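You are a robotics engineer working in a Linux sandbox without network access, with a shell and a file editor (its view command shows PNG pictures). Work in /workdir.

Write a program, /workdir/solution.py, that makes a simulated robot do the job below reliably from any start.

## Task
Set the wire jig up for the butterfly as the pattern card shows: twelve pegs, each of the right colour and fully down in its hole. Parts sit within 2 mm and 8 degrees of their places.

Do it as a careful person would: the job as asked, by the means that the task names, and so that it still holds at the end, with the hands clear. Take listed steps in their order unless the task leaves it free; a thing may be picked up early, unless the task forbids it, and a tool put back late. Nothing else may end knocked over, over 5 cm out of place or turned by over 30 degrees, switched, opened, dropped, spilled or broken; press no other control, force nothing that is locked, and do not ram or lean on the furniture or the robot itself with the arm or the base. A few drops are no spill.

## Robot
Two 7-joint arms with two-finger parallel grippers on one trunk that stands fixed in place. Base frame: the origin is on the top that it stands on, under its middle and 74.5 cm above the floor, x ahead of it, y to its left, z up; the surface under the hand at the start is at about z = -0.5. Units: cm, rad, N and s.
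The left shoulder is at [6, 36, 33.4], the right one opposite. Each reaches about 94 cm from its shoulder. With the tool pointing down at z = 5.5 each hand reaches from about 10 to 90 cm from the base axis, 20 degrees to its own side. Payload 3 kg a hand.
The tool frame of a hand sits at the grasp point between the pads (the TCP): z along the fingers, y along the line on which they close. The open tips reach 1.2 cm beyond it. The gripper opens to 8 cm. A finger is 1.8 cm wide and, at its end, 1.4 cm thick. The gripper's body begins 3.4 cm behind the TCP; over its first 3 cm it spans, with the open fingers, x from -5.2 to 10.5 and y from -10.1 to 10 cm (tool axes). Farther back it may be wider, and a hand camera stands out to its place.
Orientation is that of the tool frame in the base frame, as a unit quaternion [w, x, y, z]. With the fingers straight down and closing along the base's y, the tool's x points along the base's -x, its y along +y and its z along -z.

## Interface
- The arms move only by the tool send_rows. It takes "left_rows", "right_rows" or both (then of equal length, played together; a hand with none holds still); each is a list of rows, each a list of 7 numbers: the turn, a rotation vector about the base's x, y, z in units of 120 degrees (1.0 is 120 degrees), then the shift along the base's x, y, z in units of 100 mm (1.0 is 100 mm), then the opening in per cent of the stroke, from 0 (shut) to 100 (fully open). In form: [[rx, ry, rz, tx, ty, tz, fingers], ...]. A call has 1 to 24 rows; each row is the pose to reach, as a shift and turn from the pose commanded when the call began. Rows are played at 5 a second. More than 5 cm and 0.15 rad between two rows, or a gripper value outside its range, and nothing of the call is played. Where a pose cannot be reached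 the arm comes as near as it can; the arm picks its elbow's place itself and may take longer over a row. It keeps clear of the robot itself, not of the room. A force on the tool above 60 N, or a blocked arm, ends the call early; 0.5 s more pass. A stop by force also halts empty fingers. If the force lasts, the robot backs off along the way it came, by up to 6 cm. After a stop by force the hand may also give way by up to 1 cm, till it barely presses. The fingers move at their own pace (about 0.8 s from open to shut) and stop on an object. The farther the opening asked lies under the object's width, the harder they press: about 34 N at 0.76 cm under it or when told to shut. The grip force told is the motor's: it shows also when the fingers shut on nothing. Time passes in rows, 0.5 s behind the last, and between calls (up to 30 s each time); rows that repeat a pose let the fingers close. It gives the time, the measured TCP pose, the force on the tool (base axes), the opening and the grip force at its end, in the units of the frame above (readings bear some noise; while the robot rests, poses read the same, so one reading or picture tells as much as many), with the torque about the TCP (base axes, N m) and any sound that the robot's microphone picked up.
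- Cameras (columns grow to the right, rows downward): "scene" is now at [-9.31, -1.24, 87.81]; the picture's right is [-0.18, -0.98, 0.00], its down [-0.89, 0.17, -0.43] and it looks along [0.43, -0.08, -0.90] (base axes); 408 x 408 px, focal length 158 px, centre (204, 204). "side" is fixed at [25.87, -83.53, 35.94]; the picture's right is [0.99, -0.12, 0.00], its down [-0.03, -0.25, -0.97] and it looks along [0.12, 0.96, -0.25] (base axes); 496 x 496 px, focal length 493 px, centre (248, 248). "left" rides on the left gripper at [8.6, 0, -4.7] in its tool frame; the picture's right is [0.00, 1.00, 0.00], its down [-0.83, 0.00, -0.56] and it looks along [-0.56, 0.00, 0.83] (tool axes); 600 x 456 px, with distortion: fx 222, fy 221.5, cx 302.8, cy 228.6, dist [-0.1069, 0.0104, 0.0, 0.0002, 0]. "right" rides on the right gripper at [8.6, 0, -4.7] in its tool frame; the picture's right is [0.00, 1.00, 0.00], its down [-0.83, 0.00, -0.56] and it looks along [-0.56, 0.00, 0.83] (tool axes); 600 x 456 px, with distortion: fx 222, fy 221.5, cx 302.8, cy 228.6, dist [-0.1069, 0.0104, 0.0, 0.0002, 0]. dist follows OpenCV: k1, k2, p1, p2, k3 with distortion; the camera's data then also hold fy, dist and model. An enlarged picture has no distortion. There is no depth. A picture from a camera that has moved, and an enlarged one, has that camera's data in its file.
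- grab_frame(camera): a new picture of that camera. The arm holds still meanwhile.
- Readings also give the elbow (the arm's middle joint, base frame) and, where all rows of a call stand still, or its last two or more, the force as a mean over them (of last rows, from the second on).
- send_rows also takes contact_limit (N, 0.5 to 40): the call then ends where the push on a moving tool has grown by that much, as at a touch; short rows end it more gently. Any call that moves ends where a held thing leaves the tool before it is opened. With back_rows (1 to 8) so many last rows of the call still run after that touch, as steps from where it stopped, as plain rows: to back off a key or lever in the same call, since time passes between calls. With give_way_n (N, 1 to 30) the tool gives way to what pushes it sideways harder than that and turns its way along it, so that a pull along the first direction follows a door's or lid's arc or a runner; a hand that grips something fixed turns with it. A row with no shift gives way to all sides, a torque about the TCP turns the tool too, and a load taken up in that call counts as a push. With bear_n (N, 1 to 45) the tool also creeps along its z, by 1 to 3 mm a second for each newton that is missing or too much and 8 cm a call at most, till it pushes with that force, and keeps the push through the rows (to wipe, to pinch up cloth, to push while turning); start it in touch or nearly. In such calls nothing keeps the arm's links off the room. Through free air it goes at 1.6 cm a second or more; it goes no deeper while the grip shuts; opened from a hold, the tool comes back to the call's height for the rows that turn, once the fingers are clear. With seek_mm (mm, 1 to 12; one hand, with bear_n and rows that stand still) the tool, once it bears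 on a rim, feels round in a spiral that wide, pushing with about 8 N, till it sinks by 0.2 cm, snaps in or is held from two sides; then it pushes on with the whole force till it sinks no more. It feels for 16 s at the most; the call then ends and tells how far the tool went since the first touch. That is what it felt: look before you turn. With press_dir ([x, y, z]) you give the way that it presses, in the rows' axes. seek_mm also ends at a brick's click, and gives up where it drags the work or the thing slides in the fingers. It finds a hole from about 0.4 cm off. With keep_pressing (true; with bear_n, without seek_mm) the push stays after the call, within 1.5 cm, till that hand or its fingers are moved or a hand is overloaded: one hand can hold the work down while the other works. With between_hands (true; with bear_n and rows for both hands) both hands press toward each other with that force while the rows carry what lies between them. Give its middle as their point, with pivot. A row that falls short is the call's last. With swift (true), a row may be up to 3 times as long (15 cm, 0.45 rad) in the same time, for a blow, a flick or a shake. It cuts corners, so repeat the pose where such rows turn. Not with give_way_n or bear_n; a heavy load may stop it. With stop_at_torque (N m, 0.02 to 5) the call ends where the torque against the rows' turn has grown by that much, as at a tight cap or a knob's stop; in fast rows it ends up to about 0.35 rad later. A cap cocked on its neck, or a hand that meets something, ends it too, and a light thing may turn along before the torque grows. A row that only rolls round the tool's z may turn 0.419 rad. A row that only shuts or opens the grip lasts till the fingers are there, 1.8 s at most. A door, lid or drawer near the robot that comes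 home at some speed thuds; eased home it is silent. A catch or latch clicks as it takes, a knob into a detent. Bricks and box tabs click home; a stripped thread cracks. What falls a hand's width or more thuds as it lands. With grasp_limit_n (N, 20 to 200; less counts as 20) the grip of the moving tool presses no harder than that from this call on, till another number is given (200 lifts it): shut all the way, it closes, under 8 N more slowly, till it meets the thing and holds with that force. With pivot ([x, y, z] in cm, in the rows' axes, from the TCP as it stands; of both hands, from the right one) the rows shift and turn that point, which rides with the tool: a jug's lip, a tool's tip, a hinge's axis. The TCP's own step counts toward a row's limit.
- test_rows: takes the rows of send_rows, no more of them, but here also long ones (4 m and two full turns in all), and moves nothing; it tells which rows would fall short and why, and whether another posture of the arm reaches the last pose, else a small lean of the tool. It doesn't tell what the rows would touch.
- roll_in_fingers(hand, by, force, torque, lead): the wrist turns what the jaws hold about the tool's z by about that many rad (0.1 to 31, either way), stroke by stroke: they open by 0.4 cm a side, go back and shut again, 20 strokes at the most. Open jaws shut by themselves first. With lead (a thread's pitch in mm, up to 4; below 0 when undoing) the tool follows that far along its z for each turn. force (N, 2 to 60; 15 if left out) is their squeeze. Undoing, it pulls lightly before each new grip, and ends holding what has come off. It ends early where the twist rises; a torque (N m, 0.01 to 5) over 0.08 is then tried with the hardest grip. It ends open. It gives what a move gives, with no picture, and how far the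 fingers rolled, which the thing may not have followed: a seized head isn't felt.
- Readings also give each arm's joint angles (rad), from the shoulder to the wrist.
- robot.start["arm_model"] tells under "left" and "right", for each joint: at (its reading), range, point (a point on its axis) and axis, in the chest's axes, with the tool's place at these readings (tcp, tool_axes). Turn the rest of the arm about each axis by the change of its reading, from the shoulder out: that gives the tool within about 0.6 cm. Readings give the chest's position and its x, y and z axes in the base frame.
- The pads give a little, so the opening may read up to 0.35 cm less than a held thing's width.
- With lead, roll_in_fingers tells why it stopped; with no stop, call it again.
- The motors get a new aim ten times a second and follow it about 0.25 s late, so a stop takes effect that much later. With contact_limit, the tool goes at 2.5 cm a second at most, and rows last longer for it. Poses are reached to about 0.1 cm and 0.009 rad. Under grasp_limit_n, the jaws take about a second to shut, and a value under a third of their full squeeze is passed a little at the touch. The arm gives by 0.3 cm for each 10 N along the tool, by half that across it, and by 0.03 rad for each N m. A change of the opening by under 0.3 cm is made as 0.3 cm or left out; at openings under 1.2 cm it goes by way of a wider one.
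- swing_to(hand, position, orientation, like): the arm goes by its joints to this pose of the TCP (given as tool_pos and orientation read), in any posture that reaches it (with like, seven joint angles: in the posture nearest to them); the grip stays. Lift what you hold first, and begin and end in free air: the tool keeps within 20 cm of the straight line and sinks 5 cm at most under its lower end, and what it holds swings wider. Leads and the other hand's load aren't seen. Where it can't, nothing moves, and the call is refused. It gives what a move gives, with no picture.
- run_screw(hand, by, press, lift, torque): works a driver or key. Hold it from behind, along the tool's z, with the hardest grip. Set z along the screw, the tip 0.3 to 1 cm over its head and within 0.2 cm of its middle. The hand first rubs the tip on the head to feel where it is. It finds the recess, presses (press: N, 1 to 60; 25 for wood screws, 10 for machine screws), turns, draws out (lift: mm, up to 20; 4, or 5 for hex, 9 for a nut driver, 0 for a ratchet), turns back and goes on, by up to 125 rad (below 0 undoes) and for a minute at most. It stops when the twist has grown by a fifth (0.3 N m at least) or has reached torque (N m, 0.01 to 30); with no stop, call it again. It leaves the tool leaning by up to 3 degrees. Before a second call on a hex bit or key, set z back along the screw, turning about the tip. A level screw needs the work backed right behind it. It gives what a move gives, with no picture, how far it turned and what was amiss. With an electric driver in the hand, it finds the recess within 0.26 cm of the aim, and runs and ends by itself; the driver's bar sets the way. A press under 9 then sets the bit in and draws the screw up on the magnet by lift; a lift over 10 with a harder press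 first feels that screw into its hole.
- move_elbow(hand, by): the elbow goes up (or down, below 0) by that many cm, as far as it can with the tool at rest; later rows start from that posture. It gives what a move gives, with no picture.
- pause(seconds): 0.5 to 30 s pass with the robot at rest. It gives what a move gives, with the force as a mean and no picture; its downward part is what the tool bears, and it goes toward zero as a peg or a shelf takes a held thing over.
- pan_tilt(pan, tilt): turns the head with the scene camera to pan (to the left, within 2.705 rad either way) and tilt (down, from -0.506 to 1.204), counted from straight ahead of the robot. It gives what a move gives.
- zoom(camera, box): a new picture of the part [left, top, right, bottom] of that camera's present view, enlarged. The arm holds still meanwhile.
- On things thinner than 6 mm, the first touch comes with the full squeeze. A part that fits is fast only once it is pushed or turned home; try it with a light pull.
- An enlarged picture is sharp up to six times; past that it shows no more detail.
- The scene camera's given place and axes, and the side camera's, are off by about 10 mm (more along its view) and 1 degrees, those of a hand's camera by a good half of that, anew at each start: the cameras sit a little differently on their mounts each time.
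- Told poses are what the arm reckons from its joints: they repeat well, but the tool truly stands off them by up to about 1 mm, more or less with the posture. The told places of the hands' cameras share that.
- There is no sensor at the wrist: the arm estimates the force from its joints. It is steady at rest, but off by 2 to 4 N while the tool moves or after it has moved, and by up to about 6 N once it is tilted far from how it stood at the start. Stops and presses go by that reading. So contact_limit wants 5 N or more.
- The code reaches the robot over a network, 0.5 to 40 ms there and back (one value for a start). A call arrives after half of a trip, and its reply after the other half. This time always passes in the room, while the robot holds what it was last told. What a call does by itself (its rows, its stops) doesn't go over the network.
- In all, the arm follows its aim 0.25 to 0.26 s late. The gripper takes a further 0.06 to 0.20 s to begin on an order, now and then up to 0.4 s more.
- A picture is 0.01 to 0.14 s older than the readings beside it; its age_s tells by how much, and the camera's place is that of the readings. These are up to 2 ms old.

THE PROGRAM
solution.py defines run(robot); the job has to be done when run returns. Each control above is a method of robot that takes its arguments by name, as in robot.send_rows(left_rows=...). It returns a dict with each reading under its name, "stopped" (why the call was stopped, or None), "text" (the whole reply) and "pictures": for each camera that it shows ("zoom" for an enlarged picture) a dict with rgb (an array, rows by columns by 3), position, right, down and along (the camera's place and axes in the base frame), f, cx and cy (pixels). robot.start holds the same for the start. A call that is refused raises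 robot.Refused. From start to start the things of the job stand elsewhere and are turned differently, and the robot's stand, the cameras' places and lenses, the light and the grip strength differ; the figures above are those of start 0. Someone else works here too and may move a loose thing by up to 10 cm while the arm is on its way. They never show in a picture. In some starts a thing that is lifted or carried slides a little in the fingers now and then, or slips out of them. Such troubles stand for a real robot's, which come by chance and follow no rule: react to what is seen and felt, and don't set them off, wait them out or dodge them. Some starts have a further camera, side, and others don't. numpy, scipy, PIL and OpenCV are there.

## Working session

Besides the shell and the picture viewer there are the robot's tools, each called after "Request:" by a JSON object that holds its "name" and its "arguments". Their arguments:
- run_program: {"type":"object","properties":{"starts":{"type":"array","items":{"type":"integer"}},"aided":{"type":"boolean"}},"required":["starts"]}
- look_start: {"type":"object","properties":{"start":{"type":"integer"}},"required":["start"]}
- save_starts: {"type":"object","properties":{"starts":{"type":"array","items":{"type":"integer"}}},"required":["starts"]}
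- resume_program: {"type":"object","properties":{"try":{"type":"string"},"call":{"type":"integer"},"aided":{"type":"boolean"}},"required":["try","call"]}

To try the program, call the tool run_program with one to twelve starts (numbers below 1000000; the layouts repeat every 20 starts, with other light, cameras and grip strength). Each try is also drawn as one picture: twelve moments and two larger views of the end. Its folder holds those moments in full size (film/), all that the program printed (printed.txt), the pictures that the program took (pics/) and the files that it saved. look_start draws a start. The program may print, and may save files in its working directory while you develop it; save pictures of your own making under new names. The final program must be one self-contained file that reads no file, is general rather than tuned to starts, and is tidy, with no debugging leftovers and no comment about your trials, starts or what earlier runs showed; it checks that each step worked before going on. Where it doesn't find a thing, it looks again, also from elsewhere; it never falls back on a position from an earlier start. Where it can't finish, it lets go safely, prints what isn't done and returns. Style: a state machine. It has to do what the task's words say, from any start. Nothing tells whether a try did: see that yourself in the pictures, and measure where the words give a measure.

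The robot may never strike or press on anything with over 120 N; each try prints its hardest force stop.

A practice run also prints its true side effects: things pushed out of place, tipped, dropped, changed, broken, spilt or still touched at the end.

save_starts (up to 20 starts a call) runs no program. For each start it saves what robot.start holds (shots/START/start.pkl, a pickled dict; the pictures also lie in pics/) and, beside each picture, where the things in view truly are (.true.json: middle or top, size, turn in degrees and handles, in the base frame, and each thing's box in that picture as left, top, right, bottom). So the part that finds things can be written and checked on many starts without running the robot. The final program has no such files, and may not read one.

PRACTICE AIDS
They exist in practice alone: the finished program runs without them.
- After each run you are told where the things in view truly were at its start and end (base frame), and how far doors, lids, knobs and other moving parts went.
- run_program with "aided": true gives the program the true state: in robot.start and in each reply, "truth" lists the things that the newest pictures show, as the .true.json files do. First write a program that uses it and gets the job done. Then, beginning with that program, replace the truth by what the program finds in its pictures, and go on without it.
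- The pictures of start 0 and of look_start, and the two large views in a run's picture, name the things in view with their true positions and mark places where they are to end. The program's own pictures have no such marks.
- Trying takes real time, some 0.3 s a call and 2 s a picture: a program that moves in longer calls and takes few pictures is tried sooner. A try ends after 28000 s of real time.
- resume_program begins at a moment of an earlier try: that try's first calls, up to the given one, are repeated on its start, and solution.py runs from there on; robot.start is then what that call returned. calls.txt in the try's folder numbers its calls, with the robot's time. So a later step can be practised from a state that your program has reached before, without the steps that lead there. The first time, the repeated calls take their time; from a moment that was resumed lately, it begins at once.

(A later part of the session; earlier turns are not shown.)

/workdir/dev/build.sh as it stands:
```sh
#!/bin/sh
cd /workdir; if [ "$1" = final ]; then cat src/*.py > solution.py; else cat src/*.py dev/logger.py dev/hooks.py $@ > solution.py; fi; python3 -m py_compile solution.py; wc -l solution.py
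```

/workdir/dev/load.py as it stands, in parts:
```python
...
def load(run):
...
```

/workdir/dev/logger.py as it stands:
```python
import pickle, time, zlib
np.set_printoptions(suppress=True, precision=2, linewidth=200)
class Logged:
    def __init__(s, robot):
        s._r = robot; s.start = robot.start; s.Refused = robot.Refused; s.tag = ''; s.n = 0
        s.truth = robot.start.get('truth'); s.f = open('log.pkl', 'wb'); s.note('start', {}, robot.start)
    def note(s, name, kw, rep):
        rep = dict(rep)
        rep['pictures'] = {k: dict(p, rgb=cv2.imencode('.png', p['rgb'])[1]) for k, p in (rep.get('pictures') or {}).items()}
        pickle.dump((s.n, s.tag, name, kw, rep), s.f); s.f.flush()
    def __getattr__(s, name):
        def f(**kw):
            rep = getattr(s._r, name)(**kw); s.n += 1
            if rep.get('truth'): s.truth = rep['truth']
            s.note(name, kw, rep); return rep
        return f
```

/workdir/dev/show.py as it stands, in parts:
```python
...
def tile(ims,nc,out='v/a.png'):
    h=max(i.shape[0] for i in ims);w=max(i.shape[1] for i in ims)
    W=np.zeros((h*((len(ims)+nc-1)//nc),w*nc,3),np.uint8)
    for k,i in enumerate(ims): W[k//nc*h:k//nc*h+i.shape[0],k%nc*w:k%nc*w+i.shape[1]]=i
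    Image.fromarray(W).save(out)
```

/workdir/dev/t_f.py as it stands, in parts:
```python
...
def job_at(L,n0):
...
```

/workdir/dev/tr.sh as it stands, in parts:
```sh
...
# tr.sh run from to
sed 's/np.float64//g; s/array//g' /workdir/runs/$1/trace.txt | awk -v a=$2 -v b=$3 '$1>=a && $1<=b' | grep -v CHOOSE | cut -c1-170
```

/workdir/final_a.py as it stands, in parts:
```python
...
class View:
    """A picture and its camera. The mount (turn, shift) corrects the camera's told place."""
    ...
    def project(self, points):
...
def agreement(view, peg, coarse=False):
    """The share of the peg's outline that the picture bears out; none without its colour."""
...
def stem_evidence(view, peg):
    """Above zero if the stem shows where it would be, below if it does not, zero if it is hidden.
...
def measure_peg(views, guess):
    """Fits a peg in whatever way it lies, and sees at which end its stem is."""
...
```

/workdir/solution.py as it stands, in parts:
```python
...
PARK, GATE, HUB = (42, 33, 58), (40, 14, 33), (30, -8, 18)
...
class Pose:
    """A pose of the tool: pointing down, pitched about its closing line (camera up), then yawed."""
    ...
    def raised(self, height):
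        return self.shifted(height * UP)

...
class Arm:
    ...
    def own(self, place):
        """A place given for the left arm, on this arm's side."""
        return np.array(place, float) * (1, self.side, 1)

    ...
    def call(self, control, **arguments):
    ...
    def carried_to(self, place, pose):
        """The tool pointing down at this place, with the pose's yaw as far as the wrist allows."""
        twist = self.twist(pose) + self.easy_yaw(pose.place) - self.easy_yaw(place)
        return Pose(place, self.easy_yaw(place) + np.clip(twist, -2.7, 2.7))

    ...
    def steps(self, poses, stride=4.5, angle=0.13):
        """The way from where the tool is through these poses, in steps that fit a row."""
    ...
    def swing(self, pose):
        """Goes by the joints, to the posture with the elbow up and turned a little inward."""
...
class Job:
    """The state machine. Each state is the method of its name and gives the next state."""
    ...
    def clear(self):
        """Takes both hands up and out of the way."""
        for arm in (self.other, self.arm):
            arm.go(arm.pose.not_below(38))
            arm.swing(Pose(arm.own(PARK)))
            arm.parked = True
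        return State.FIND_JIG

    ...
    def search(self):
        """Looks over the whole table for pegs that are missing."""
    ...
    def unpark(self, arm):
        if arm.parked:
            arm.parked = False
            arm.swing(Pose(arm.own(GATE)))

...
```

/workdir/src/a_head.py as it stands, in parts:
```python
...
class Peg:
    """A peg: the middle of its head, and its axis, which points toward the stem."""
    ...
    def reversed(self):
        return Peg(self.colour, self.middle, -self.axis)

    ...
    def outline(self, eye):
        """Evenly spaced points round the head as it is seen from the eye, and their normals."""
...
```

Request:
{"name": "run_program", "arguments": {"starts": [1205,2308,3409,4512,5613,6714,7816,8910,9019,10106]}}

```text
start 1205: the program ran to its end; ended at 701 s after 948 calls; force stops 0; side effects: none; picture: runs/024_start1205/film.png
truly, at the start (base frame, cm): wire jig middle [25.4, 7.7, 1.6], turned -87.0 degrees; blue jig peg middle [16.6, 22.5, 2.0], turned 94.0 degrees; blue jig peg middle [27.1, -8.4, 2.9], turned -87.0 degrees; red jig peg middle [25.6, 23.8, 2.9], turned -87.0 degrees; red jig peg middle [27.3, -13.2, 2.9], turned -87.0 degrees; green jig peg middle [30.4, 24.0, 2.9], turned -87.0 degrees; green jig peg middle [32.1, -13.0, 2.9], turned -87.0 degrees; green jig peg middle [20.6, 28.4, 2.9], turned -87.0 degrees; green jig peg middle [22.3, -8.6, 2.9], turned -87.0 degrees; yellow jig peg middle [30.2, 28.8, 2.9], turned -87.0 degrees; yellow jig peg middle [22.5, -13.4, 2.9], turned -87.0 degrees; yellow jig peg middle [25.4, 28.6, 2.9], turned -87.0 degrees; yellow jig peg middle [31.9, -8.2, 2.9], turned -87.0 degrees; pattern card middle [49.5, 20.2, 13.2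], turned -88.0 degrees; peg block middle [25.5, 26.2, 1.5], turned -87.0 degrees
truly, at the end (base frame, cm): wire jig middle [25.4, 7.6, 1.6], turned -87.0 degrees; blue jig peg middle [29.1, 13.8, 3.1], turned 56.0 degrees; blue jig peg middle [29.7, 1.8, 3.1], turned -87.0 degrees; red jig peg middle [21.2, 11.4, 3.1], turned -87.0 degrees; red jig peg middle [21.6, 3.4, 3.1], turned 175.0 degrees; green jig peg middle [27.4, 7.7, 3.1], turned -87.0 degrees; green jig peg middle [23.4, 7.5, 3.1], turned -87.0 degrees; green jig peg middle [25.0, 15.6, 3.1], turned 153.0 degrees; green jig peg middle [25.7, -0.4, 3.1], turned -85.0 degrees; yellow jig peg middle [31.3, 9.9, 3.1], turned -87.0 degrees; yellow jig peg middle [31.5, 5.9, 3.1], turned -87.0 degrees; yellow jig peg middle [19.0, 15.3, 3.1], turned -97.0 degrees; yellow jig peg middle [19.7, -0.7, 3.1], turned -87.0 degrees
INSERT: the red peg has slipped out of the fingers
INSERT: the jig is not where it was seen
All pegs are set as the card shows.

start 2308: the program ran to its end; ended at 726 s after 3494 calls; force stops 0; side effects: none; picture: runs/024_start2308/film.png
truly, at the start (base frame, cm): wire jig middle [27.1, -1.2, 1.2], turned -103.0 degrees; blue jig peg middle [18.3, 15.3, 1.1], turned 140.0 degrees; blue jig peg middle [24.4, -17.1, 2.4], turned -103.0 degrees; red jig peg middle [31.6, 14.3, 2.4], turned -103.0 degrees; red jig peg middle [23.4, -21.8, 2.4], turned -103.0 degrees; green jig peg middle [36.3, 13.2, 2.4], turned -103.0 degrees; green jig peg middle [28.0, -22.8, 2.4], turned -103.0 degrees; green jig peg middle [29.8, 22.5, 1.9], turned -109.0 degrees; green jig peg middle [19.8, -16.0, 2.4], turned -103.0 degrees; yellow jig peg middle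 [37.4, 17.9, 2.4], turned -103.0 degrees; yellow jig peg middle [18.3, -24.8, 0.9], turned -12.0 degrees; yellow jig peg middle [32.7, 19.0, 2.4], turned -103.0 degrees; yellow jig peg middle [29.1, -18.1, 2.4], turned -103.0 degrees; pattern card middle [53.2, 4.2, 12.7], turned -108.0 degrees; peg block middle [32.2, 16.6, 1.1], turned -103.0 degrees; peg block middle [23.9, -19.4, 1.1], turned -103.0 degrees
truly, at the end (base frame, cm): wire jig middle [27.0, -1.2, 1.2], turned -103.0 degrees; blue jig peg middle [32.3, 3.8, 2.6], turned 140.0 degrees; blue jig peg middle [29.6, -7.9, 2.6], turned -103.0 degrees; red jig peg middle [24.0, 3.6, 2.6], turned -103.0 degrees; red jig peg middle [22.2, -4.2, 2.6], turned -93.0 degrees; green jig peg middle [29.0, -1.6, 2.6], turned -103.0 degrees; green jig peg middle [25.1, -0.7, 2.6], turned -103.0 degrees; green jig peg middle [28.8, 6.6, 2.6], turned -109.0 degrees; green jig peg middle [25.2, -9.0, 2.6], turned -103.0 degrees; yellow jig peg middle [33.4, -0.5, 2.6], turned -103.0 degrees; yellow jig peg middle [14.0, -24.7, 0.9], turned -126.0 degrees; yellow jig peg middle [23.0, 8.0, 2.6], turned -102.0 degrees; yellow jig peg middle [32.5, -4.5, 2.6], turned -103.0 degrees
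GRIP: the fingers did not close on the yellow peg
INSPECT: the hand does not get near the yellow peg
INSPECT: the hand does not get near the yellow peg
INSPECT: the hand does not get near the yellow peg
INSPECT: the hand does not get near the yellow peg
Not done: yellow peg in I1

start 3409: the program ran to its end; ended at 442 s after 545 calls; force stops 0; side effects: none; picture: runs/024_start3409/film.png
truly, at the start (base frame, cm): wire jig middle [33.9, -6.5, 1.2], turned -92.0 degrees; blue jig peg middle [28.3, 6.2, 1.6], turned -10.0 degrees; blue jig peg middle [32.7, -22.1, 2.5], turned -91.0 degrees; red jig peg middle [33.1, 10.1, 2.5], turned -91.0 degrees; red jig peg middle [32.7, -26.9, 2.5], turned -91.0 degrees; green jig peg middle [37.9, 10.0, 2.5], turned -91.0 degrees; green jig peg middle [37.5, -27.0, 2.5], turned -91.0 degrees; green jig peg middle [28.4, 14.9, 2.5], turned -91.0 degrees; green jig peg middle [27.9, -22.1, 2.5], turned -91.0 degrees; yellow jig peg middle [38.0, 14.8, 2.5], turned -91.0 degrees; yellow jig peg middle [27.9, -26.9, 2.5], turned -91.0 degrees; yellow jig peg middle [33.2, 14.9, 2.5], turned -91.0 degrees; yellow jig peg middle [37.5, -22.2, 2.5], turned -91.0 degrees; pattern card middle [57.6, 4.3, 12.8], turned -86.0 degrees; peg block middle [32.7, -24.5, 1.1], turned -91.0 degrees; peg block middle [33.1, 12.5, 1.1], turned -91.0 degrees
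truly, at the end (base frame, cm): wire jig middle [33.9, -6.5, 1.2], turned -92.0 degrees; blue jig peg middle [37.7, -12.7, 2.7], turned -102.0 degrees; blue jig peg middle [38.1, -0.7, 2.7], turned -91.0 degrees; red jig peg middle [30.0, -2.4, 2.7], turned -91.0 degrees; red jig peg middle [29.7, -10.4, 2.7], turned -91.0 degrees; green jig peg middle [35.9, -6.6, 2.7], turned -90.0 degrees; green jig peg middle [31.9, -6.5, 2.7], turned -90.0 degrees; green jig peg middle [34.2, 1.5, 2.7], turned -91.0 degrees; green jig peg middle [33.6, -14.5, 2.7], turned -91.0 degrees; yellow jig peg middle [28.2, 1.7, 2.7], turned -50.0 degrees; yellow jig peg middle [39.8, -8.8, 2.7], turned -91.0 degrees; yellow jig peg middle [40.0, -4.7, 2.7], turned -91.0 degrees; yellow jig peg middle [27.6, -14.3, 2.7], turned -91.0 degrees
All pegs are set as the card shows.

start 4512: the program ran to its end; ended at 394 s after 593 calls; force stops 0; side effects: none; picture: runs/024_start4512/film.png
truly, at the start (base frame, cm): wire jig middle [26.8, 0.9, 0.9], turned -76.0 degrees; blue jig peg middle [13.2, 14.6, 1.7], turned 38.0 degrees; blue jig peg middle [31.8, -14.4, 2.2], turned -76.0 degrees; red jig peg middle [23.8, 16.8, 2.2], turned -76.0 degrees; red jig peg middle [33.0, -19.1, 2.2], turned -76.0 degrees; green jig peg middle [28.4, 17.9, 2.2], turned -76.0 degrees; green jig peg middle [37.7, -17.9, 2.2], turned -76.0 degrees; green jig peg middle [17.8, 22.9, 1.7], turned -64.0 degrees; green jig peg middle [27.2, -15.6, 2.2], turned -76.0 degrees; yellow jig peg middle [27.2, 22.6, 2.2], turned -76.0 degrees; yellow jig peg middle [28.4, -20.3, 2.2], turned -76.0 degrees; yellow jig peg middle [22.6, 21.4, 2.2], turned -76.0 degrees; yellow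 jig peg middle [36.5, -13.2, 2.2], turned -76.0 degrees; pattern card middle [48.3, 15.0, 12.5], turned -78.0 degrees; peg block middle [32.4, -16.8, 0.8], turned -76.0 degrees; wire jig board middle [26.8, 0.9, -0.4], turned -76.0 degrees
truly, at the end (base frame, cm): wire jig middle [26.8, 0.9, 0.9], turned -76.0 degrees; blue jig peg middle [29.2, 7.7, 2.4], turned 35.0 degrees; blue jig peg middle [32.2, -3.9, 2.4], turned -76.0 degrees; red jig peg middle [21.9, 3.8, 2.4], turned -75.0 degrees; red jig peg middle [23.9, -4.0, 2.4], turned -76.0 degrees; green jig peg middle [28.8, 1.4, 2.4], turned -76.0 degrees; green jig peg middle [24.9, 0.4, 2.4], turned -76.0 degrees; green jig peg middle [24.8, 8.6, 2.4], turned -154.0 degrees; green jig peg middle [28.8, -6.8, 2.4], turned -77.0 degrees; yellow jig peg middle [33.2, 0.5, 2.4], turned -76.0 degrees; yellow jig peg middle [23.0, -8.4, 2.4], turned -77.0 degrees; yellow jig peg middle [32.1, 4.3, 2.4], turned -78.0 degrees; yellow jig peg middle [19.0, 7.2, 2.4], turned -76.0 degrees
All pegs are set as the card shows.

start 5613: the program ran to its end; ended at 584 s after 690 calls; force stops 0; side effects: none; picture: runs/024_start5613/film.png
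truly, at the start (base frame, cm): wire jig middle [27.6, 1.8, 1.0], turned -23.0 degrees; blue jig peg middle [18.7, 21.3, 1.7], turned -88.0 degrees; blue jig peg middle [26.6, -13.5, 2.2], turned -95.0 degrees; red jig peg middle [29.2, 18.6, 2.2], turned -95.0 degrees; red jig peg middle [26.2, -18.2, 2.2], turned -95.0 degrees; green jig peg middle [34.0, 18.2, 2.2], turned -95.0 degrees; green jig peg middle [31.0, -18.6, 2.2], turned -95.0 degrees; green jig peg middle [24.8, 23.8, 2.2], turned -95.0 degrees; green jig peg middle [21.8, -13.1, 2.2], turned -95.0 degrees; yellow jig peg middle [34.4, 23.0, 2.2], turned -95.0 degrees; yellow jig peg middle [21.4, -17.8, 2.2], turned -95.0 degrees; yellow jig peg middle [29.6, 23.4, 2.2], turned -95.0 degrees; yellow jig peg middle [31.4, -13.9, 2.2], turned -95.0 degrees; pattern card middle [52.6, -4.1, 12.5], turned -97.0 degrees; peg block middle [26.4, -15.9, 0.9], turned -95.0 degrees; peg block middle [29.4, 21.0, 0.9], turned -95.0 degrees
truly, at the end (base frame, cm): wire jig middle [27.6, 1.8, 1.0], turned -23.0 degrees; blue jig peg middle [23.7, 7.9, 2.4], turned -147.0 degrees; blue jig peg middle [34.8, 3.1, 2.4], turned -95.0 degrees; red jig peg middle [29.8, -3.4, 2.4], turned -95.0 degrees; red jig peg middle [22.4, -0.3, 2.4], turned -95.0 degrees; green jig peg middle [35.0, -1.4, 2.4], turned -95.0 degrees; green jig peg middle [20.3, 5.0, 2.4], turned -96.0 degrees; green jig peg middle [28.5, 3.7, 2.4], turned -95.0 degrees; green jig peg middle [26.8, 0.0, 2.4], turned -85.0 degrees; yellow jig peg middle [28.2, 8.1, 2.4], turned -96.0 degrees; yellow jig peg middle [32.6, -6.9, 2.4], turned -97.0 degrees; yellow jig peg middle [31.8, 6.5, 2.4], turned -96.0 degrees; yellow jig peg middle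 [17.9, -0.5, 2.4], turned -100.0 degrees
INSPECT: the blue peg is not where it was seen
All pegs are set as the card shows.

start 6714: the program ran to its end; ended at 443 s after 546 calls; force stops 0; side effects: none; picture: runs/024_start6714/film.png
truly, at the start (base frame, cm): wire jig middle [26.1, 3.1, 0.9], turned -172.0 degrees; blue jig peg middle [18.7, 20.1, 1.7], turned -129.0 degrees; blue jig peg middle [27.1, -12.6, 2.2], turned -95.0 degrees; red jig peg middle [29.3, 15.3, 1.0], turned 175.0 degrees; red jig peg middle [26.7, -17.4, 2.2], turned -95.0 degrees; green jig peg middle [34.7, 19.0, 2.2], turned -95.0 degrees; green jig peg middle [31.5, -17.8, 2.2], turned -95.0 degrees; green jig peg middle [25.5, 24.7, 2.2], turned -95.0 degrees; green jig peg middle [22.3, -12.2, 2.2], turned -95.0 degrees; yellow jig peg middle [35.1, 23.8, 2.2], turned -95.0 degrees; yellow jig peg middle [21.9, -17.0, 2.2], turned -95.0 degrees; yellow jig peg middle [30.3, 24.2, 2.2], turned -95.0 degrees; yellow jig peg middle [31.9, -13.0, 2.2], turned -95.0 degrees; pattern card middle [53.4, -4.6, 12.5], turned -97.0 degrees; peg block middle [26.9, -15.0, 0.8], turned -95.0 degrees; peg block middle [30.1, 21.8, 0.8], turned -95.0 degrees
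truly, at the end (base frame, cm): wire jig middle [26.1, 3.1, 0.9], turned -172.0 degrees; blue jig peg middle [32.5, 0.0, 2.4], turned -129.0 degrees; blue jig peg middle [20.7, -1.7, 2.4], turned -95.0 degrees; red jig peg middle [29.5, 7.7, 2.4], turned 146.0 degrees; red jig peg middle [21.5, 6.5, 2.4], turned -95.0 degrees; green jig peg middle [25.8, 5.1, 2.4], turned -96.0 degrees; green jig peg middle [18.1, 2.0, 2.4], turned -97.0 degrees; green jig peg middle [34.0, 4.2, 2.4], turned -106.0 degrees; green jig peg middle [26.3, 1.2, 2.4], turned -96.0 degrees; yellow jig peg middle [17.3, 8.0, 2.4], turned -96.0 degrees; yellow jig peg middle [28.9, -2.5, 2.4], turned -96.0 degrees; yellow jig peg middle [33.1, 10.2, 2.4], turned -97.0 degrees; yellow jig peg middle [24.9, -3.1, 2.4], turned -96.0 degrees
All pegs are set as the card shows.

start 7816: the program ran to its end; ended at 427 s after 544 calls; force stops 0; side effects: none; picture: runs/024_start7816/film.png
truly, at the start (base frame, cm): wire jig middle [29.7, -2.7, 1.1], turned -97.0 degrees; blue jig peg middle [27.8, 13.7, 2.3], turned -97.0 degrees; blue jig peg middle [28.8, -18.8, 2.3], turned -97.0 degrees; red jig peg middle [32.6, 13.1, 2.3], turned -97.0 degrees; red jig peg middle [28.2, -23.6, 2.3], turned -97.0 degrees; green jig peg middle [37.4, 12.6, 2.3], turned -97.0 degrees; green jig peg middle [33.0, -24.2, 2.3], turned -97.0 degrees; green jig peg middle [29.7, 22.5, 0.9], turned -7.0 degrees; green jig peg middle [24.0, -18.3, 2.3], turned -97.0 degrees; yellow jig peg middle [37.9, 17.3, 2.3], turned -97.0 degrees; yellow jig peg middle [23.4, -23.0, 2.3], turned -97.0 degrees; yellow jig peg middle [33.2, 17.9, 2.3], turned -97.0 degrees; yellow jig peg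 middle [33.5, -19.4, 2.3], turned -97.0 degrees; pattern card middle [53.3, -10.2, 12.6], turned -100.0 degrees; peg block middle [28.5, -21.2, 1.0], turned -97.0 degrees; wire jig board middle [29.7, -2.7, -0.2], turned -97.0 degrees
truly, at the end (base frame, cm): wire jig middle [29.7, -2.7, 1.1], turned -97.0 degrees; blue jig peg middle [34.4, 2.8, 2.5], turned -97.0 degrees; blue jig peg middle [32.9, -9.2, 2.5], turned -98.0 degrees; red jig peg middle [26.2, 1.7, 2.5], turned -97.0 degrees; red jig peg middle [25.2, -6.2, 2.5], turned -97.0 degrees; green jig peg middle [30.6, 5.2, 2.5], turned -97.0 degrees; green jig peg middle [27.7, -2.5, 2.5], turned -97.0 degrees; green jig peg middle [28.7, -10.7, 2.5], turned 32.0 degrees; green jig peg middle [31.7, -2.9, 2.5], turned -97.0 degrees; yellow jig peg middle [35.9, -1.4, 2.5], turned -97.0 degrees; yellow jig peg middle [35.4, -5.4, 2.5], turned -97.0 degrees; yellow jig peg middle [24.7, 6.0, 2.5], turned -97.0 degrees; yellow jig peg middle [22.8, -10.0, 2.5], turned -97.0 degrees
All pegs are set as the card shows.

start 8910: the program ran to its end; ended at 397 s after 534 calls; force stops 0; side effects: none; picture: runs/024_start8910/film.png
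truly, at the start (base frame, cm): wire jig middle [27.6, 1.4, 0.9], turned -76.0 degrees; blue jig peg middle [14.1, 17.3, 1.7], turned 58.0 degrees; blue jig peg middle [32.4, -14.0, 2.2], turned -76.0 degrees; red jig peg middle [24.7, 17.3, 2.2], turned -76.0 degrees; red jig peg middle [33.5, -18.6, 2.2], turned -76.0 degrees; green jig peg middle [29.4, 18.4, 2.2], turned -76.0 degrees; green jig peg middle [38.2, -17.5, 2.2], turned -76.0 degrees; green jig peg middle [18.9, 20.8, 2.2], turned -76.0 degrees; green jig peg middle [27.7, -15.1, 2.2], turned -76.0 degrees; yellow jig peg middle [28.2, 23.1, 2.2], turned -76.0 degrees; yellow jig peg middle [28.8, -19.8, 2.2], turned -76.0 degrees; yellow jig peg middle [23.6, 22.0, 2.2], turned -76.0 degrees; yellow jig peg middle [37.0, -12.8, 2.2], turned -76.0 degrees; pattern card middle [52.6, 7.4, 12.5], turned -75.0 degrees; peg block middle [32.9, -16.3, 0.8], turned -76.0 degrees; peg block middle [24.1, 19.6, 0.8], turned -76.0 degrees
truly, at the end (base frame, cm): wire jig middle [27.6, 1.4, 0.9], turned -76.0 degrees; blue jig peg middle [30.0, 8.2, 2.4], turned 68.0 degrees; blue jig peg middle [32.9, -3.5, 2.4], turned -77.0 degrees; red jig peg middle [22.7, 4.4, 2.4], turned -77.0 degrees; red jig peg middle [24.6, -3.4, 2.4], turned -77.0 degrees; green jig peg middle [29.5, 1.9, 2.4], turned -77.0 degrees; green jig peg middle [25.6, 0.9, 2.4], turned -77.0 degrees; green jig peg middle [25.7, 9.2, 2.4], turned -77.0 degrees; green jig peg middle [29.5, -6.4, 2.4], turned -77.0 degrees; yellow jig peg middle [33.9, 0.9, 2.4], turned -77.0 degrees; yellow jig peg middle [23.7, -7.8, 2.4], turned -76.0 degrees; yellow jig peg middle [32.9, 4.8, 2.4], turned -77.0 degrees; yellow jig peg middle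 [19.8, 7.8, 2.4], turned -77.0 degrees
All pegs are set as the card shows.

start 9019: the program ran to its end; ended at 412 s after 556 calls; force stops 0; side effects: none; picture: runs/024_start9019/film.png
truly, at the start (base frame, cm): wire jig middle [27.5, 11.4, 1.7], turned 83.0 degrees; blue jig peg middle [24.7, 26.9, 2.9], turned -83.0 degrees; blue jig peg middle [33.2, -4.5, 2.9], turned -83.0 degrees; red jig peg middle [29.4, 27.5, 2.9], turned -83.0 degrees; red jig peg middle [33.7, -9.3, 2.9], turned -83.0 degrees; green jig peg middle [34.2, 28.1, 2.9], turned -83.0 degrees; green jig peg middle [38.5, -8.7, 2.9], turned -83.0 degrees; green jig peg middle [24.1, 31.7, 2.9], turned -83.0 degrees; green jig peg middle [28.4, -5.0, 2.9], turned -83.0 degrees; yellow jig peg middle [37.1, 30.2, 2.4], turned -35.0 degrees; yellow jig peg middle [29.0, -9.8, 2.9], turned -83.0 degrees; yellow jig peg middle [28.9, 32.3, 2.9], turned -83.0 degrees; yellow jig peg middle [37.9, -3.9, 2.9], turned -83.0 degrees; pattern card middle [56.2, 9.9, 13.2], turned -78.0 degrees; peg block middle [29.2, 29.9, 1.6], turned -83.0 degrees; peg block middle [33.5, -6.9, 1.6], turned -83.0 degrees
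truly, at the end (base frame, cm): wire jig middle [27.5, 11.4, 1.7], turned 83.0 degrees; blue jig peg middle [24.2, 17.8, 3.1], turned -94.0 degrees; blue jig peg middle [22.8, 5.8, 3.1], turned -83.0 degrees; red jig peg middle [32.0, 14.9, 3.1], turned -83.0 degrees; red jig peg middle [31.0, 6.9, 3.1], turned -83.0 degrees; green jig peg middle [29.5, 11.1, 3.1], turned -83.0 degrees; green jig peg middle [25.5, 11.6, 3.1], turned -83.0 degrees; green jig peg middle [28.4, 19.3, 3.1], turned -113.0 degrees; green jig peg middle [26.5, 3.4, 3.1], turned -83.0 degrees; yellow jig peg middle [34.4, 18.6, 3.1], turned -35.0 degrees; yellow jig peg middle [32.5, 2.7, 3.1], turned -83.0 degrees; yellow jig peg middle [21.7, 14.1, 3.1], turned -83.0 degrees; yellow jig peg middle [21.3, 10.1, 3.1], turned -83.0 degrees
All pegs are set as the card shows.

start 10106: the program ran to its end; ended at 389 s after 528 calls; force stops 0; side effects: none; picture: runs/024_start10106/film.png
truly, at the start (base frame, cm): wire jig middle [26.2, -0.7, 1.5], turned -87.0 degrees; blue jig peg middle [17.6, 13.7, 2.3], turned 60.0 degrees; blue jig peg middle [28.2, -16.7, 2.8], turned -87.0 degrees; red jig peg middle [26.3, 15.4, 2.8], turned -87.0 degrees; red jig peg middle [28.5, -21.5, 2.8], turned -87.0 degrees; green jig peg middle [31.0, 15.7, 2.8], turned -87.0 degrees; green jig peg middle [33.3, -21.2, 2.8], turned -87.0 degrees; green jig peg middle [21.2, 19.9, 2.8], turned -87.0 degrees; green jig peg middle [23.4, -17.0, 2.8], turned -87.0 degrees; yellow jig peg middle [30.8, 20.5, 2.8], turned -87.0 degrees; yellow jig peg middle [23.7, -21.8, 2.8], turned -87.0 degrees; yellow jig peg middle [26.0, 20.2, 2.8], turned -87.0 degrees; yellow jig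 peg middle [33.0, -16.4, 2.8], turned -87.0 degrees; pattern card middle [52.2, -5.6, 13.1], turned -95.0 degrees; peg block middle [28.3, -19.1, 1.4], turned -87.0 degrees; peg block middle [26.1, 17.8, 1.4], turned -87.0 degrees
truly, at the end (base frame, cm): wire jig middle [26.2, -0.7, 1.5], turned -87.0 degrees; blue jig peg middle [29.9, 5.5, 3.0], turned 60.0 degrees; blue jig peg middle [30.6, -6.5, 3.0], turned -87.0 degrees; red jig peg middle [22.0, 3.0, 3.0], turned -86.0 degrees; red jig peg middle [22.5, -5.0, 3.0], turned -87.0 degrees; green jig peg middle [28.2, -0.6, 3.0], turned -87.0 degrees; green jig peg middle [24.2, -0.9, 3.0], turned -87.0 degrees; green jig peg middle [25.7, 7.3, 3.0], turned -86.0 degrees; green jig peg middle [26.7, -8.7, 3.0], turned -86.0 degrees; yellow jig peg middle [19.7, 6.9, 3.0], turned -86.0 degrees; yellow jig peg middle [20.7, -9.1, 3.0], turned -87.0 degrees; yellow jig peg middle [32.1, 1.7, 3.0], turned -86.0 degrees; yellow jig peg middle [32.3, -2.3, 3.0], turned -86.0 degrees
All pegs are set as the card shows.
```

```bash
cd /workdir && dev/build.sh; grep -n -i "yellow" runs/012_start8/trace.txt | grep -v "^[0-9]*:[0-9]*       " | cut -c1-150 | head; grep -c . runs/024_start2308/calls.txt; head -3 runs/024_start2308/calls.txt | cut -c1-200; ls runs/024_start2308/pics | wc -l
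```

```text
1656 solution.py
81:208    peg yellow [32.75 18.88  2.36] err [ 0.05 -0.12 -0.04] tilt 0/0 [ 0.  0. -1.] [0.9  1.   0.88]
93:228    set True ('yellow', array([-0.03, -0.01,  0.  ]), array([0.95]))
113:274    peg yellow [37.42 17.79  2.41] err [ 0.02 -0.11  0.01] tilt 3/0 [ 0.05 -0.   -1.  ] [0.92 0.85 1.  ]
125:294    set True ('yellow', array([ 0.04, -0.02,  0.  ]), array([0.9]))
181:426    set False ('yellow', array([ 0.19,  0.03, -0.28]), array([0.5 , 0.52, 0.5 ]))
195:456    peg yellow [33.64 -0.76  2.58] err [ 0.04 -0.06 -0.02] tilt 0/0 [ 0.  0. -1.] [0.9  0.95 0.95]
215:506    peg yellow [ 29.14 -18.2    2.38] err [ 0.04  0.   -0.02] tilt 3/0 [ 0.04 -0.01 -1.  ] [0.88 0.85 1.  ]
227:526    set True ('yellow', array([0.03, 0.01, 0.  ]), array([0.92]))
231:546    peg yellow [ 18.32 -24.91   0.78] err [ 0.02 -0.01 -0.12] tilt 90/90 [0.21 0.98 0.  ] [0.9  0.87]
249:583    set False ('yellow', array([0.05, 0.06, 0.  ]), array([0.87]))
3494
1 0.8 s send_rows
2 2.3 s swing_to
3 3.6 s send_rows
396
```

Request:
{"name": "run_program", "arguments": {"starts": [2308], "aided": true}}

```text
start 2308: the program ran to its end; ended at 479 s after 596 calls; force stops 0; side effects: none; picture: runs/025_start2308/film.png
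truly, at the start (base frame, cm): wire jig middle [27.1, -1.2, 1.2], turned -103.0 degrees; blue jig peg middle [18.3, 15.3, 1.1], turned 140.0 degrees; blue jig peg middle [24.4, -17.1, 2.4], turned -103.0 degrees; red jig peg middle [31.6, 14.3, 2.4], turned -103.0 degrees; red jig peg middle [23.4, -21.8, 2.4], turned -103.0 degrees; green jig peg middle [36.3, 13.2, 2.4], turned -103.0 degrees; green jig peg middle [28.0, -22.8, 2.4], turned -103.0 degrees; green jig peg middle [29.8, 22.5, 1.9], turned -109.0 degrees; green jig peg middle [19.8, -16.0, 2.4], turned -103.0 degrees; yellow jig peg middle [37.4, 17.9, 2.4], turned -103.0 degrees; yellow jig peg middle [18.3, -24.8, 0.9], turned -12.0 degrees; yellow jig peg middle [32.7, 19.0, 2.4], turned -103.0 degrees; yellow jig peg middle [29.1, -18.1, 2.4], turned -103.0 degrees; pattern card middle [53.2, 4.2, 12.7], turned -108.0 degrees; peg block middle [32.2, 16.6, 1.1], turned -103.0 degrees; peg block middle [23.9, -19.4, 1.1], turned -103.0 degrees
truly, at the end (base frame, cm): wire jig middle [27.0, -1.1, 1.2], turned -103.0 degrees; blue jig peg middle [32.3, 3.9, 2.6], turned 140.0 degrees; blue jig peg middle [29.6, -7.8, 2.6], turned -102.0 degrees; red jig peg middle [24.0, 3.7, 2.6], turned -103.0 degrees; red jig peg middle [22.2, -4.1, 2.6], turned -93.0 degrees; green jig peg middle [29.0, -1.5, 2.6], turned -103.0 degrees; green jig peg middle [25.1, -0.6, 2.6], turned -102.0 degrees; green jig peg middle [28.8, 6.7, 2.6], turned -109.0 degrees; green jig peg middle [25.3, -8.9, 2.6], turned -102.0 degrees; yellow jig peg middle [33.3, -0.5, 2.6], turned -103.0 degrees; yellow jig peg middle [19.4, -7.6, 2.6], turned -57.0 degrees; yellow jig peg middle [23.0, 8.0, 2.6], turned -102.0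 degrees; yellow jig peg middle [32.5, -4.4, 2.6], turned -103.0 degrees
596 All pegs are set as the card shows.
```

```bash
cd /workdir && dev/build.sh final; sed 's/np.float64//g' runs/025_start2308/trace.txt | grep -B3 -A8 "peg yellow \[ 18" | cut -c1-170; awk '{print $1,$2,$4}' runs/024_start2308/calls.txt | sed -n 470,560p | tr '\n' ';'; ls runs/024_start2308/pics | grep png | tail -75 | tr '\n' ' '
```

```text
1593 solution.py
472 CHOOSE left t 357.7
472 INSPECT left t 357.7
477    grasp [ 18.23 -25.07   1.82] -99 0 1.200000000000004 2.2 0.59
496    peg yellow [ 18.28 -24.83   0.88] err [-0.02 -0.03 -0.02] tilt 90/90 [0.21 0.98 0.  ] [0.95 0.93 0.95]
496 GRIP left t 369.3
497    grasp [ 18.4  -24.29   1.63] -102 0.0 1.2 2.2 0.0
500    feel False [-0.03  0.01  0.02] [-0.5 -1.8  1.9]
504 CHOOSE left t 377.9
504 HAND_OVER left t 377.9
513    hold False [-1.11  0.    0.76] [27.72 10.13 18.  ] err [-0.08  0.03  0.  ] tilt 90/90
514    feel False [ 0.    0.01 -0.03] [-2.3  0.  -0.2]
516    hold False [-1.11  0.    0.76] [29.41  6.51 17.98] err [-0.09  0.01 -0.02] tilt 90/90
470 355.5 pause;471 355.5 grab_frame;472 355.6 zoom;473 357.2 test_rows;474 357.2 test_rows;475 357.2 test_rows;476 357.3 test_rows;477 357.3 test_rows;478 357.4 test_rows;479 357.4 test_rows;480 357.4 test_rows;481 357.5 test_rows;482 357.5 test_rows;483 357.5 test_rows;484 357.6 test_rows;485 357.6 test_rows;486 360.9 send_rows;487 362.0 pause;488 362.0 zoom;489 362.1 test_rows;490 362.1 test_rows;491 362.1 test_rows;492 362.2 test_rows;493 362.2 test_rows;494 362.2 test_rows;495 362.3 test_rows;496 362.3 test_rows;497 363.2 send_rows;498 364.3 pause;499 364.3 zoom;500 364.4 test_rows;501 365.8 send_rows;502 366.9 pause;503 366.9 zoom;504 368.6 test_rows;505 368.6 test_rows;506 369.5 send_rows;507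 372.1 send_rows;508 373.1 pause;509 373.1 zoom;510 374.1 send_rows;511 375.0 send_rows;512 375.9 send_rows;513 380.7 send_rows;514 382.4 swing_to;515 382.5 test_rows;516 383.8 send_rows;517 384.9 pause;518 384.9 grab_frame;519 385.1 test_rows;520 386.2 send_rows;521 387.2 pause;522 387.3 grab_frame;523 387.5 test_rows;524 389.9 send_rows;525 391.0 pause;526 391.0 grab_frame;527 391.1 zoom;528 391.1 test_rows;529 393.0 send_rows;530 394.0 pause;531 394.1 grab_frame;532 394.1 zoom;533 394.1 test_rows;534 396.2 send_rows;535 397.3 pause;536 397.3 grab_frame;537 397.3 zoom;538 402.9 test_rows;539 402.9 test_rows;540 403.0 test_rows;541 403.0 test_rows;542 403.0 test_rows;543 403.1 test_rows;544 403.1 test_rows;545 403.1 test_rows;546 403.2 test_rows;547 403.2 test_rows;548 403.2 test_rows;549 403.3 test_rows;550 403.3 test_rows;551 403.3 test_rows;552 403.4 test_rows;553 403.4 test_rows;554 403.5 test_rows;555 403.5 test_rows;556 403.5 test_rows;557 403.6 test_rows;558 403.6 test_rows;559 403.6 test_rows;560 403.7 test_rows;3437_right.png 343_zoom.png 3441_right.png 3445_right.png 3449_right.png 3453_right.png 3457_right.png 3467_left.png 3471_left.png 3475_left.png 3479_left.png 3483_left.png 3487_left.png 348_zoom.png 3491_left.png 3495_left.png 3499_left.png 3503_left.png 3508_left.png 3512_left.png 3521_right.png 3525_right.png 3529_right.png 3533_right.png 3537_right.png 3541_right.png 354_zoom.png 361_left.png 362_zoom.png 369_left.png 370_zoom.png 375_zoom.png 379_zoom.png 383_zoom.png 390_zoom.png 397_left.png 398_zoom.png 404_left.png 406_zoom.png 411_zoom.png 415_zoom.png 419_zoom.png 425_zoom.png 433_left.png 434_zoom.png 440_left.png 441_zoom.png 446_zoom.png 450_zoom.png 455_zoom.png 461_zoom.png 468_left.png 469_zoom.png 476_left.png 477_zoom.png 482_zoom.png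 486_zoom.png 490_zoom.png 496_zoom.png 504_left.png 505_zoom.png 511_left.png 512_zoom.png 528_zoom.png 539_zoom.png 544_zoom.png 550_zoom.png 559_left.png 564_left.png 568_left.png 569_zoom.png 573_left.png 574_zoom.png 578_left.png 579_zoom.png 
```

```bash
cd /workdir && cat > /tmp/f.py <<'E'
exec(open('/workdir/dev/t_f.py').read().split("if __name__")[0])
import json
L=load('runs/025_start2308'); j,_=job_at(L,495); a=j.arm; del L
def V(n):
    p=json.load(open(f'runs/024_start2308/pics/{n}.json')); p={k:(np.array(v) if isinstance(v,list) else v) for k,v in p.items()}
    p['rgb']=cv2.imread(f'runs/024_start2308/pics/{n}.png')[...,::-1].copy(); return View(p,a.mount,a.zoom_white)
pickle.dump((a.mount,a.zoom_white),open('/tmp/m.pkl','wb'))
vs=[V(f'{n}_zoom') for n in (528,539,544,550)]
for v in vs: print(v.place)
ims=[]
for g in ([18.2,-25.3,.9],[18.4,-25.1,1.1]):
  peg=measure_peg(vs[:3],Peg('yellow',g,[.2,1,0])); print(peg.middle,peg.axis,[agreement(v,peg) for v in vs],[stem_evidence(v,peg) for v in vs],[stem_evidence(v,peg.reversed()) for v in vs])
for v in vs:
    im=v.picture['rgb'].copy()
    for q in v.project(np.vstack([peg.outline(v.place)[0],peg.tip])): cv2.circle(im,tuple(q.round().astype(int).tolist()),1,(255,0,0),-1)
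    ims.append(im)
tile(ims,2)
E
python3 /tmp/f.py
```

```text
[ 28.06 -16.99  17.59]
[ 35.13 -17.05  17.6 ]
[ 20.15 -15.82   9.54]
[ 20.8  -15.67   6.31]
[ 18.16 -25.4    0.87] [0.21 0.98 0.  ] [np.float64(0.9333333333333333), np.float64(0.9166666666666666), np.float64(0.8666666666666667), 0.0] [0.3, 0.3, 0.3, np.float32(0.0723705)] [np.float32(-0.23855145), np.float32(-0.16928558), 0.0, 0.0]
[ 18.16 -25.39   0.87] [0.21 0.98 0.  ] [np.float64(0.9333333333333333), np.float64(0.9166666666666666), np.float64(0.8666666666666667), 0.0] [0.3, 0.3, 0.3, np.float32(0.07229781)] [np.float32(-0.2366846), np.float32(-0.1716878), 0.0, 0.0]
```

View /workdir/v/a.png

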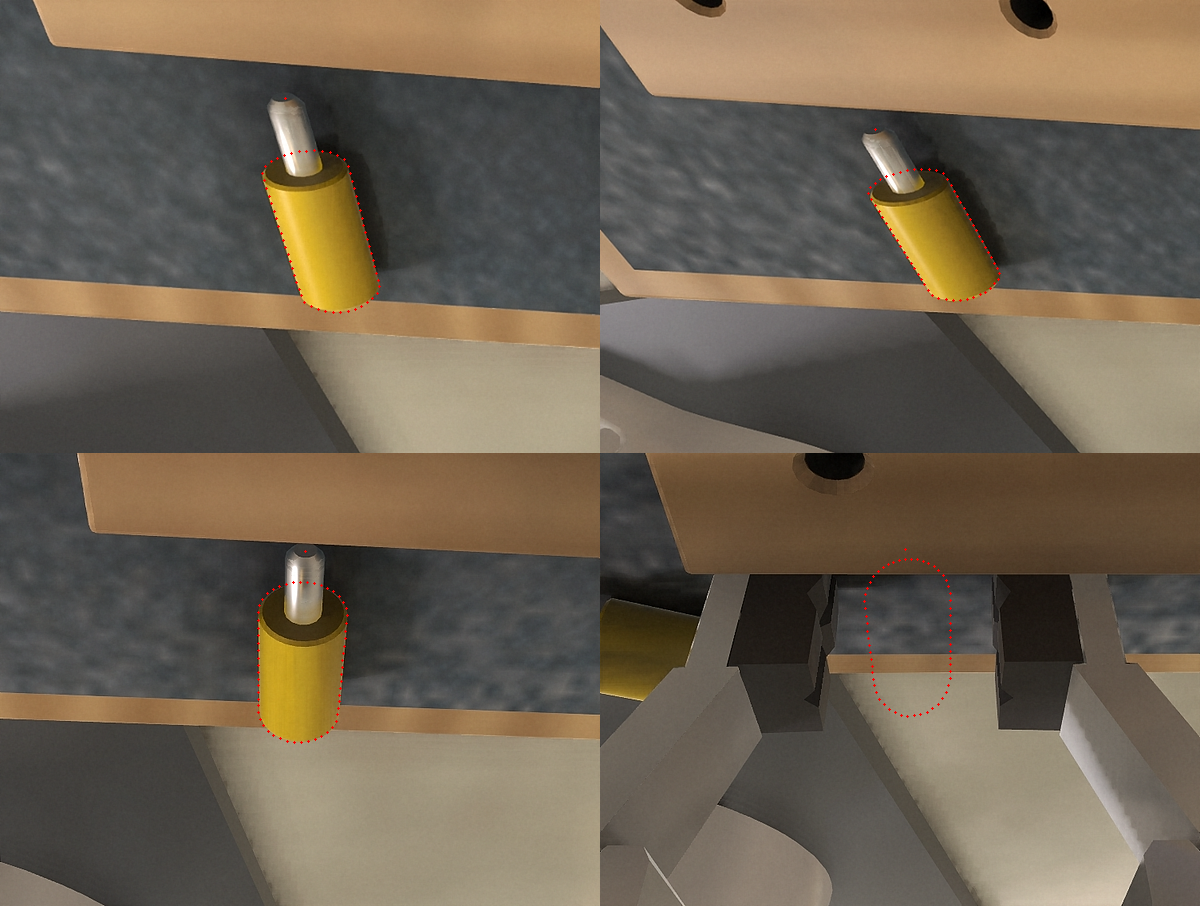

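```bash
cd /workdir && cat > dev/reach.py <<'E'

def run(robot):
    import re
    job = Job(robot); job.clear(); L, R = job.arm, job.other
    job.unpark(L); L.swing(Pose(HUB)); out = open('reach.txt', 'w')
    for pitch in (-0.35, -0.2, 0, 0.25, 0.5, 0.75):
        line = []
        for yaw in np.radians(np.arange(-180, 180, 15)):
            pose = Pose((14.0, -24.7, 1.7), yaw, pitch); res = []
            for p in (pose, pose.raised(7)):
                rows = L.rows(L.steps([L.carried_to(L.own(HUB), p), p], stride=25, angle=1.0))
                t = L.call('test_rows', **rows)['text']; m = re.search(r'short by ([\d.]+)', t)
                res.append('ok' if 'every row' in t else (m.group(1) + ('' if 'other arm' in t else 'j')))
            line.append(f'{np.degrees(yaw):.0f}:' + '/'.join(res))
        print(pitch, *line, file=out)
    out.close()
E
cat src/*.py dev/reach.py > solution.py
```

```text
(no output)
```

Request:
{"name": "run_program", "arguments": {"starts": [8], "aided": true}}

```text
start 8: the program ran to its end; ended at 17 s after 294 calls; force stops 0; side effects: none; picture: runs/026_start8/film.png
truly, at the start (base frame, cm): wire jig middle [27.1, -1.2, 1.2], turned -103.0 degrees; blue jig peg middle [24.4, -17.1, 2.4], turned -103.0 degrees; red jig peg middle [31.6, 14.3, 2.4], turned -103.0 degrees; red jig peg middle [23.4, -21.8, 2.4], turned -103.0 degrees; green jig peg middle [36.3, 13.2, 2.4], turned -103.0 degrees; green jig peg middle [28.0, -22.8, 2.4], turned -103.0 degrees; green jig peg middle [29.8, 22.5, 1.9], turned -109.0 degrees; green jig peg middle [19.8, -16.0, 2.4], turned -103.0 degrees; yellow jig peg middle [37.4, 17.9, 2.4], turned -103.0 degrees; yellow jig peg middle [18.3, -24.9, 0.9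], turned -12.0 degrees; yellow jig peg middle [32.7, 19.0, 2.4], turned -103.0 degrees; yellow jig peg middle [29.1, -18.1, 2.4], turned -103.0 degrees; pattern card middle [53.2, 4.2, 12.7], turned -108.0 degrees; peg block middle [23.9, -19.4, 1.1], turned -103.0 degrees; peg block middle [32.2, 16.6, 1.1], turned -103.0 degrees; wire jig board middle [27.1, -1.2, -0.1], turned -103.0 degrees
truly, at the end (base frame, cm): wire jig middle [27.1, -1.2, 1.2], turned -103.0 degrees; blue jig peg middle [18.3, 15.3, 1.1], turned 140.0 degrees; blue jig peg middle [24.4, -17.1, 2.4], turned -103.0 degrees; red jig peg middle [31.6, 14.3, 2.4], turned -103.0 degrees; red jig peg middle [23.4, -21.8, 2.4], turned -103.0 degrees; green jig peg middle [36.3, 13.2, 2.4], turned -103.0 degrees; green jig peg middle [28.0, -22.8, 2.4], turned -103.0 degrees; green jig peg middle [29.8, 22.5, 1.9], turned -109.0 degrees; green jig peg middle [19.8, -16.0, 2.4], turned -103.0 degrees; yellow jig peg middle [37.4, 17.9, 2.4], turned -103.0 degrees; yellow jig peg middle [18.3, -24.9, 0.9], turned -12.0 degrees; yellow jig peg middle [32.7, 19.0, 2.4], turned -103.0 degrees; yellow jig peg middle [29.1, -18.1, 2.4], turned -103.0 degrees; wire jig board middle [27.1, -1.2, -0.1], turned -103.0 degrees; peg block middle [23.9, -19.4, 1.1], turned -103.0 degrees; pattern card middle [53.2, 4.2, 12.7], turned -108.0 degrees
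```

```bash
cd /workdir && dev/build.sh final; cat runs/026_start8/reach.txt
```

```text
1593 solution.py
-0.35 -180:3.7j/3.1j -165:ok/0.5j -150:0.4j/0.5j -135:ok/ok -120:ok/ok -105:0.4j/0.3j -90:ok/0.3j -75:2.8j/2.5j -60:6.2j/5.3j -45:8.0j/6.5j -30:8.7j/7.2j -15:8.5j/7.0j 0:7.4j/6.7 15:7.5/7.5 30:9.4/7.8 45:10.8j/8.4 60:9.6j/8.3j 75:8.0j/6.9 90:7.1j/6.1 105:8.1j/6.1j 120:8.7j/7.1j 135:8.4j/7.2j 150:8.1j/6.5j 165:6.6j/5.6j
-0.2 -180:4.6j/3.9j -165:1.2j/0.9j -150:1.5j/1.2j -135:1.3j/1.2j -120:1.2j/1.1j -105:1.5j/1.2j -90:1.2j/1.1j -75:3.8j/3.4j -60:6.8j/5.8j -45:8.1j/6.7j -30:8.5j/7.0j -15:8.1j/6.7j 0:6.5j/5.5j 15:5.2j/5.3 30:9.0j/6.7j 45:10.3j/7.5 60:9.3j/7.3j 75:7.8j/6.2j 90:5.7j/4.5j 105:7.2j/5.5j 120:8.3j/6.7j 135:8.4j/7.0j 150:8.3j/6.7j 165:7.1j/5.9j
0 -180:5.9j/4.8j -165:3.8j/2.2j -150:2.5j/2.2j -135:2.5j/2.2j -120:2.4j/2.0j -105:2.5j/2.2j -90:2.1j/1.7j -75:5.2j/4.4j -60:7.5j/6.2j -45:8.4j/6.9j -30:8.4j/6.9j -15:7.5j/6.2j 0:5.3j/4.7j 15:4.7j/3.6j 30:8.1j/4.4j 45:9.3j/4.4j 60:8.5j/4.4j 75:7.2j/4.4j 90:5.0j/3.9j 105:5.7j/4.5j 120:7.7j/6.2j 135:8.2j/6.9j 150:8.4j/6.9j 165:7.7j/6.4j
0.25 -180:7.5j/5.8 -165:6.2j/6.4 -150:6.5/6.5 -135:5.9/6.2 -120:4.7/5.6 -105:4.3j/4.8 -90:4.4j/3.7 -75:6.8j/5.5j -60:8.1j/6.9j -45:8.7j/7.0j -30:8.1j/6.5j -15:6.8j/5.8j 0:4.0j/3.6j 15:4.0j/0.6j 30:6.6j/1.2 45:7.5j/2.2 60:6.9j/2.0 75:5.9j/1.4 90:4.1j/ok 105:3.5j/3.3j 120:6.9j/5.8j 135:8.1j/6.7j 150:8.4j/7.2j 165:8.4j/6.9j
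0.5 -180:8.8j/8.3 -165:10.0/9.3 -150:10.8/9.8 -135:10.5/9.5 -120:9.1/8.4 -105:7.1/8.4 -90:8.1/5.0 -75:8.3j/8.1 -60:9.0j/7.3 -45:8.7j/7.3j -30:7.8j/6.4j -15:5.9j/5.0j 0:2.8j/2.5j 15:2.4j/0.6j 30:4.1j/ok 45:4.7j/ok 60:4.1j/ok 75:3.8j/ok 90:2.7j/ok 105:2.0j/1.9j 120:6.1j/5.2j 135:8.0j/6.5j 150:8.4j/7.4j 165:9.0j/7.4j
0.75 -180:9.9/10.1 -165:12.4/11.6 -150:13.4/12.0 -135:13.3/11.7 -120:11.8/10.5 -105:9.4/8.3 -90:9.4j/7.3 -75:10.2/7.3j -60:9.6j/7.8j -45:8.6j/7.3j -30:7.4j/6.2j -15:4.9j/4.3j 0:1.2j/1.9j 15:ok/0.8j 30:0.6j/ok 45:0.6j/ok 60:0.4j/ok 75:0.6j/ok 90:0.3j/ok 105:ok/1.7j 120:4.9j/4.7j 135:7.7j/6.5j 150:8.5j/7.6j 165:9.4j/7.7j
```

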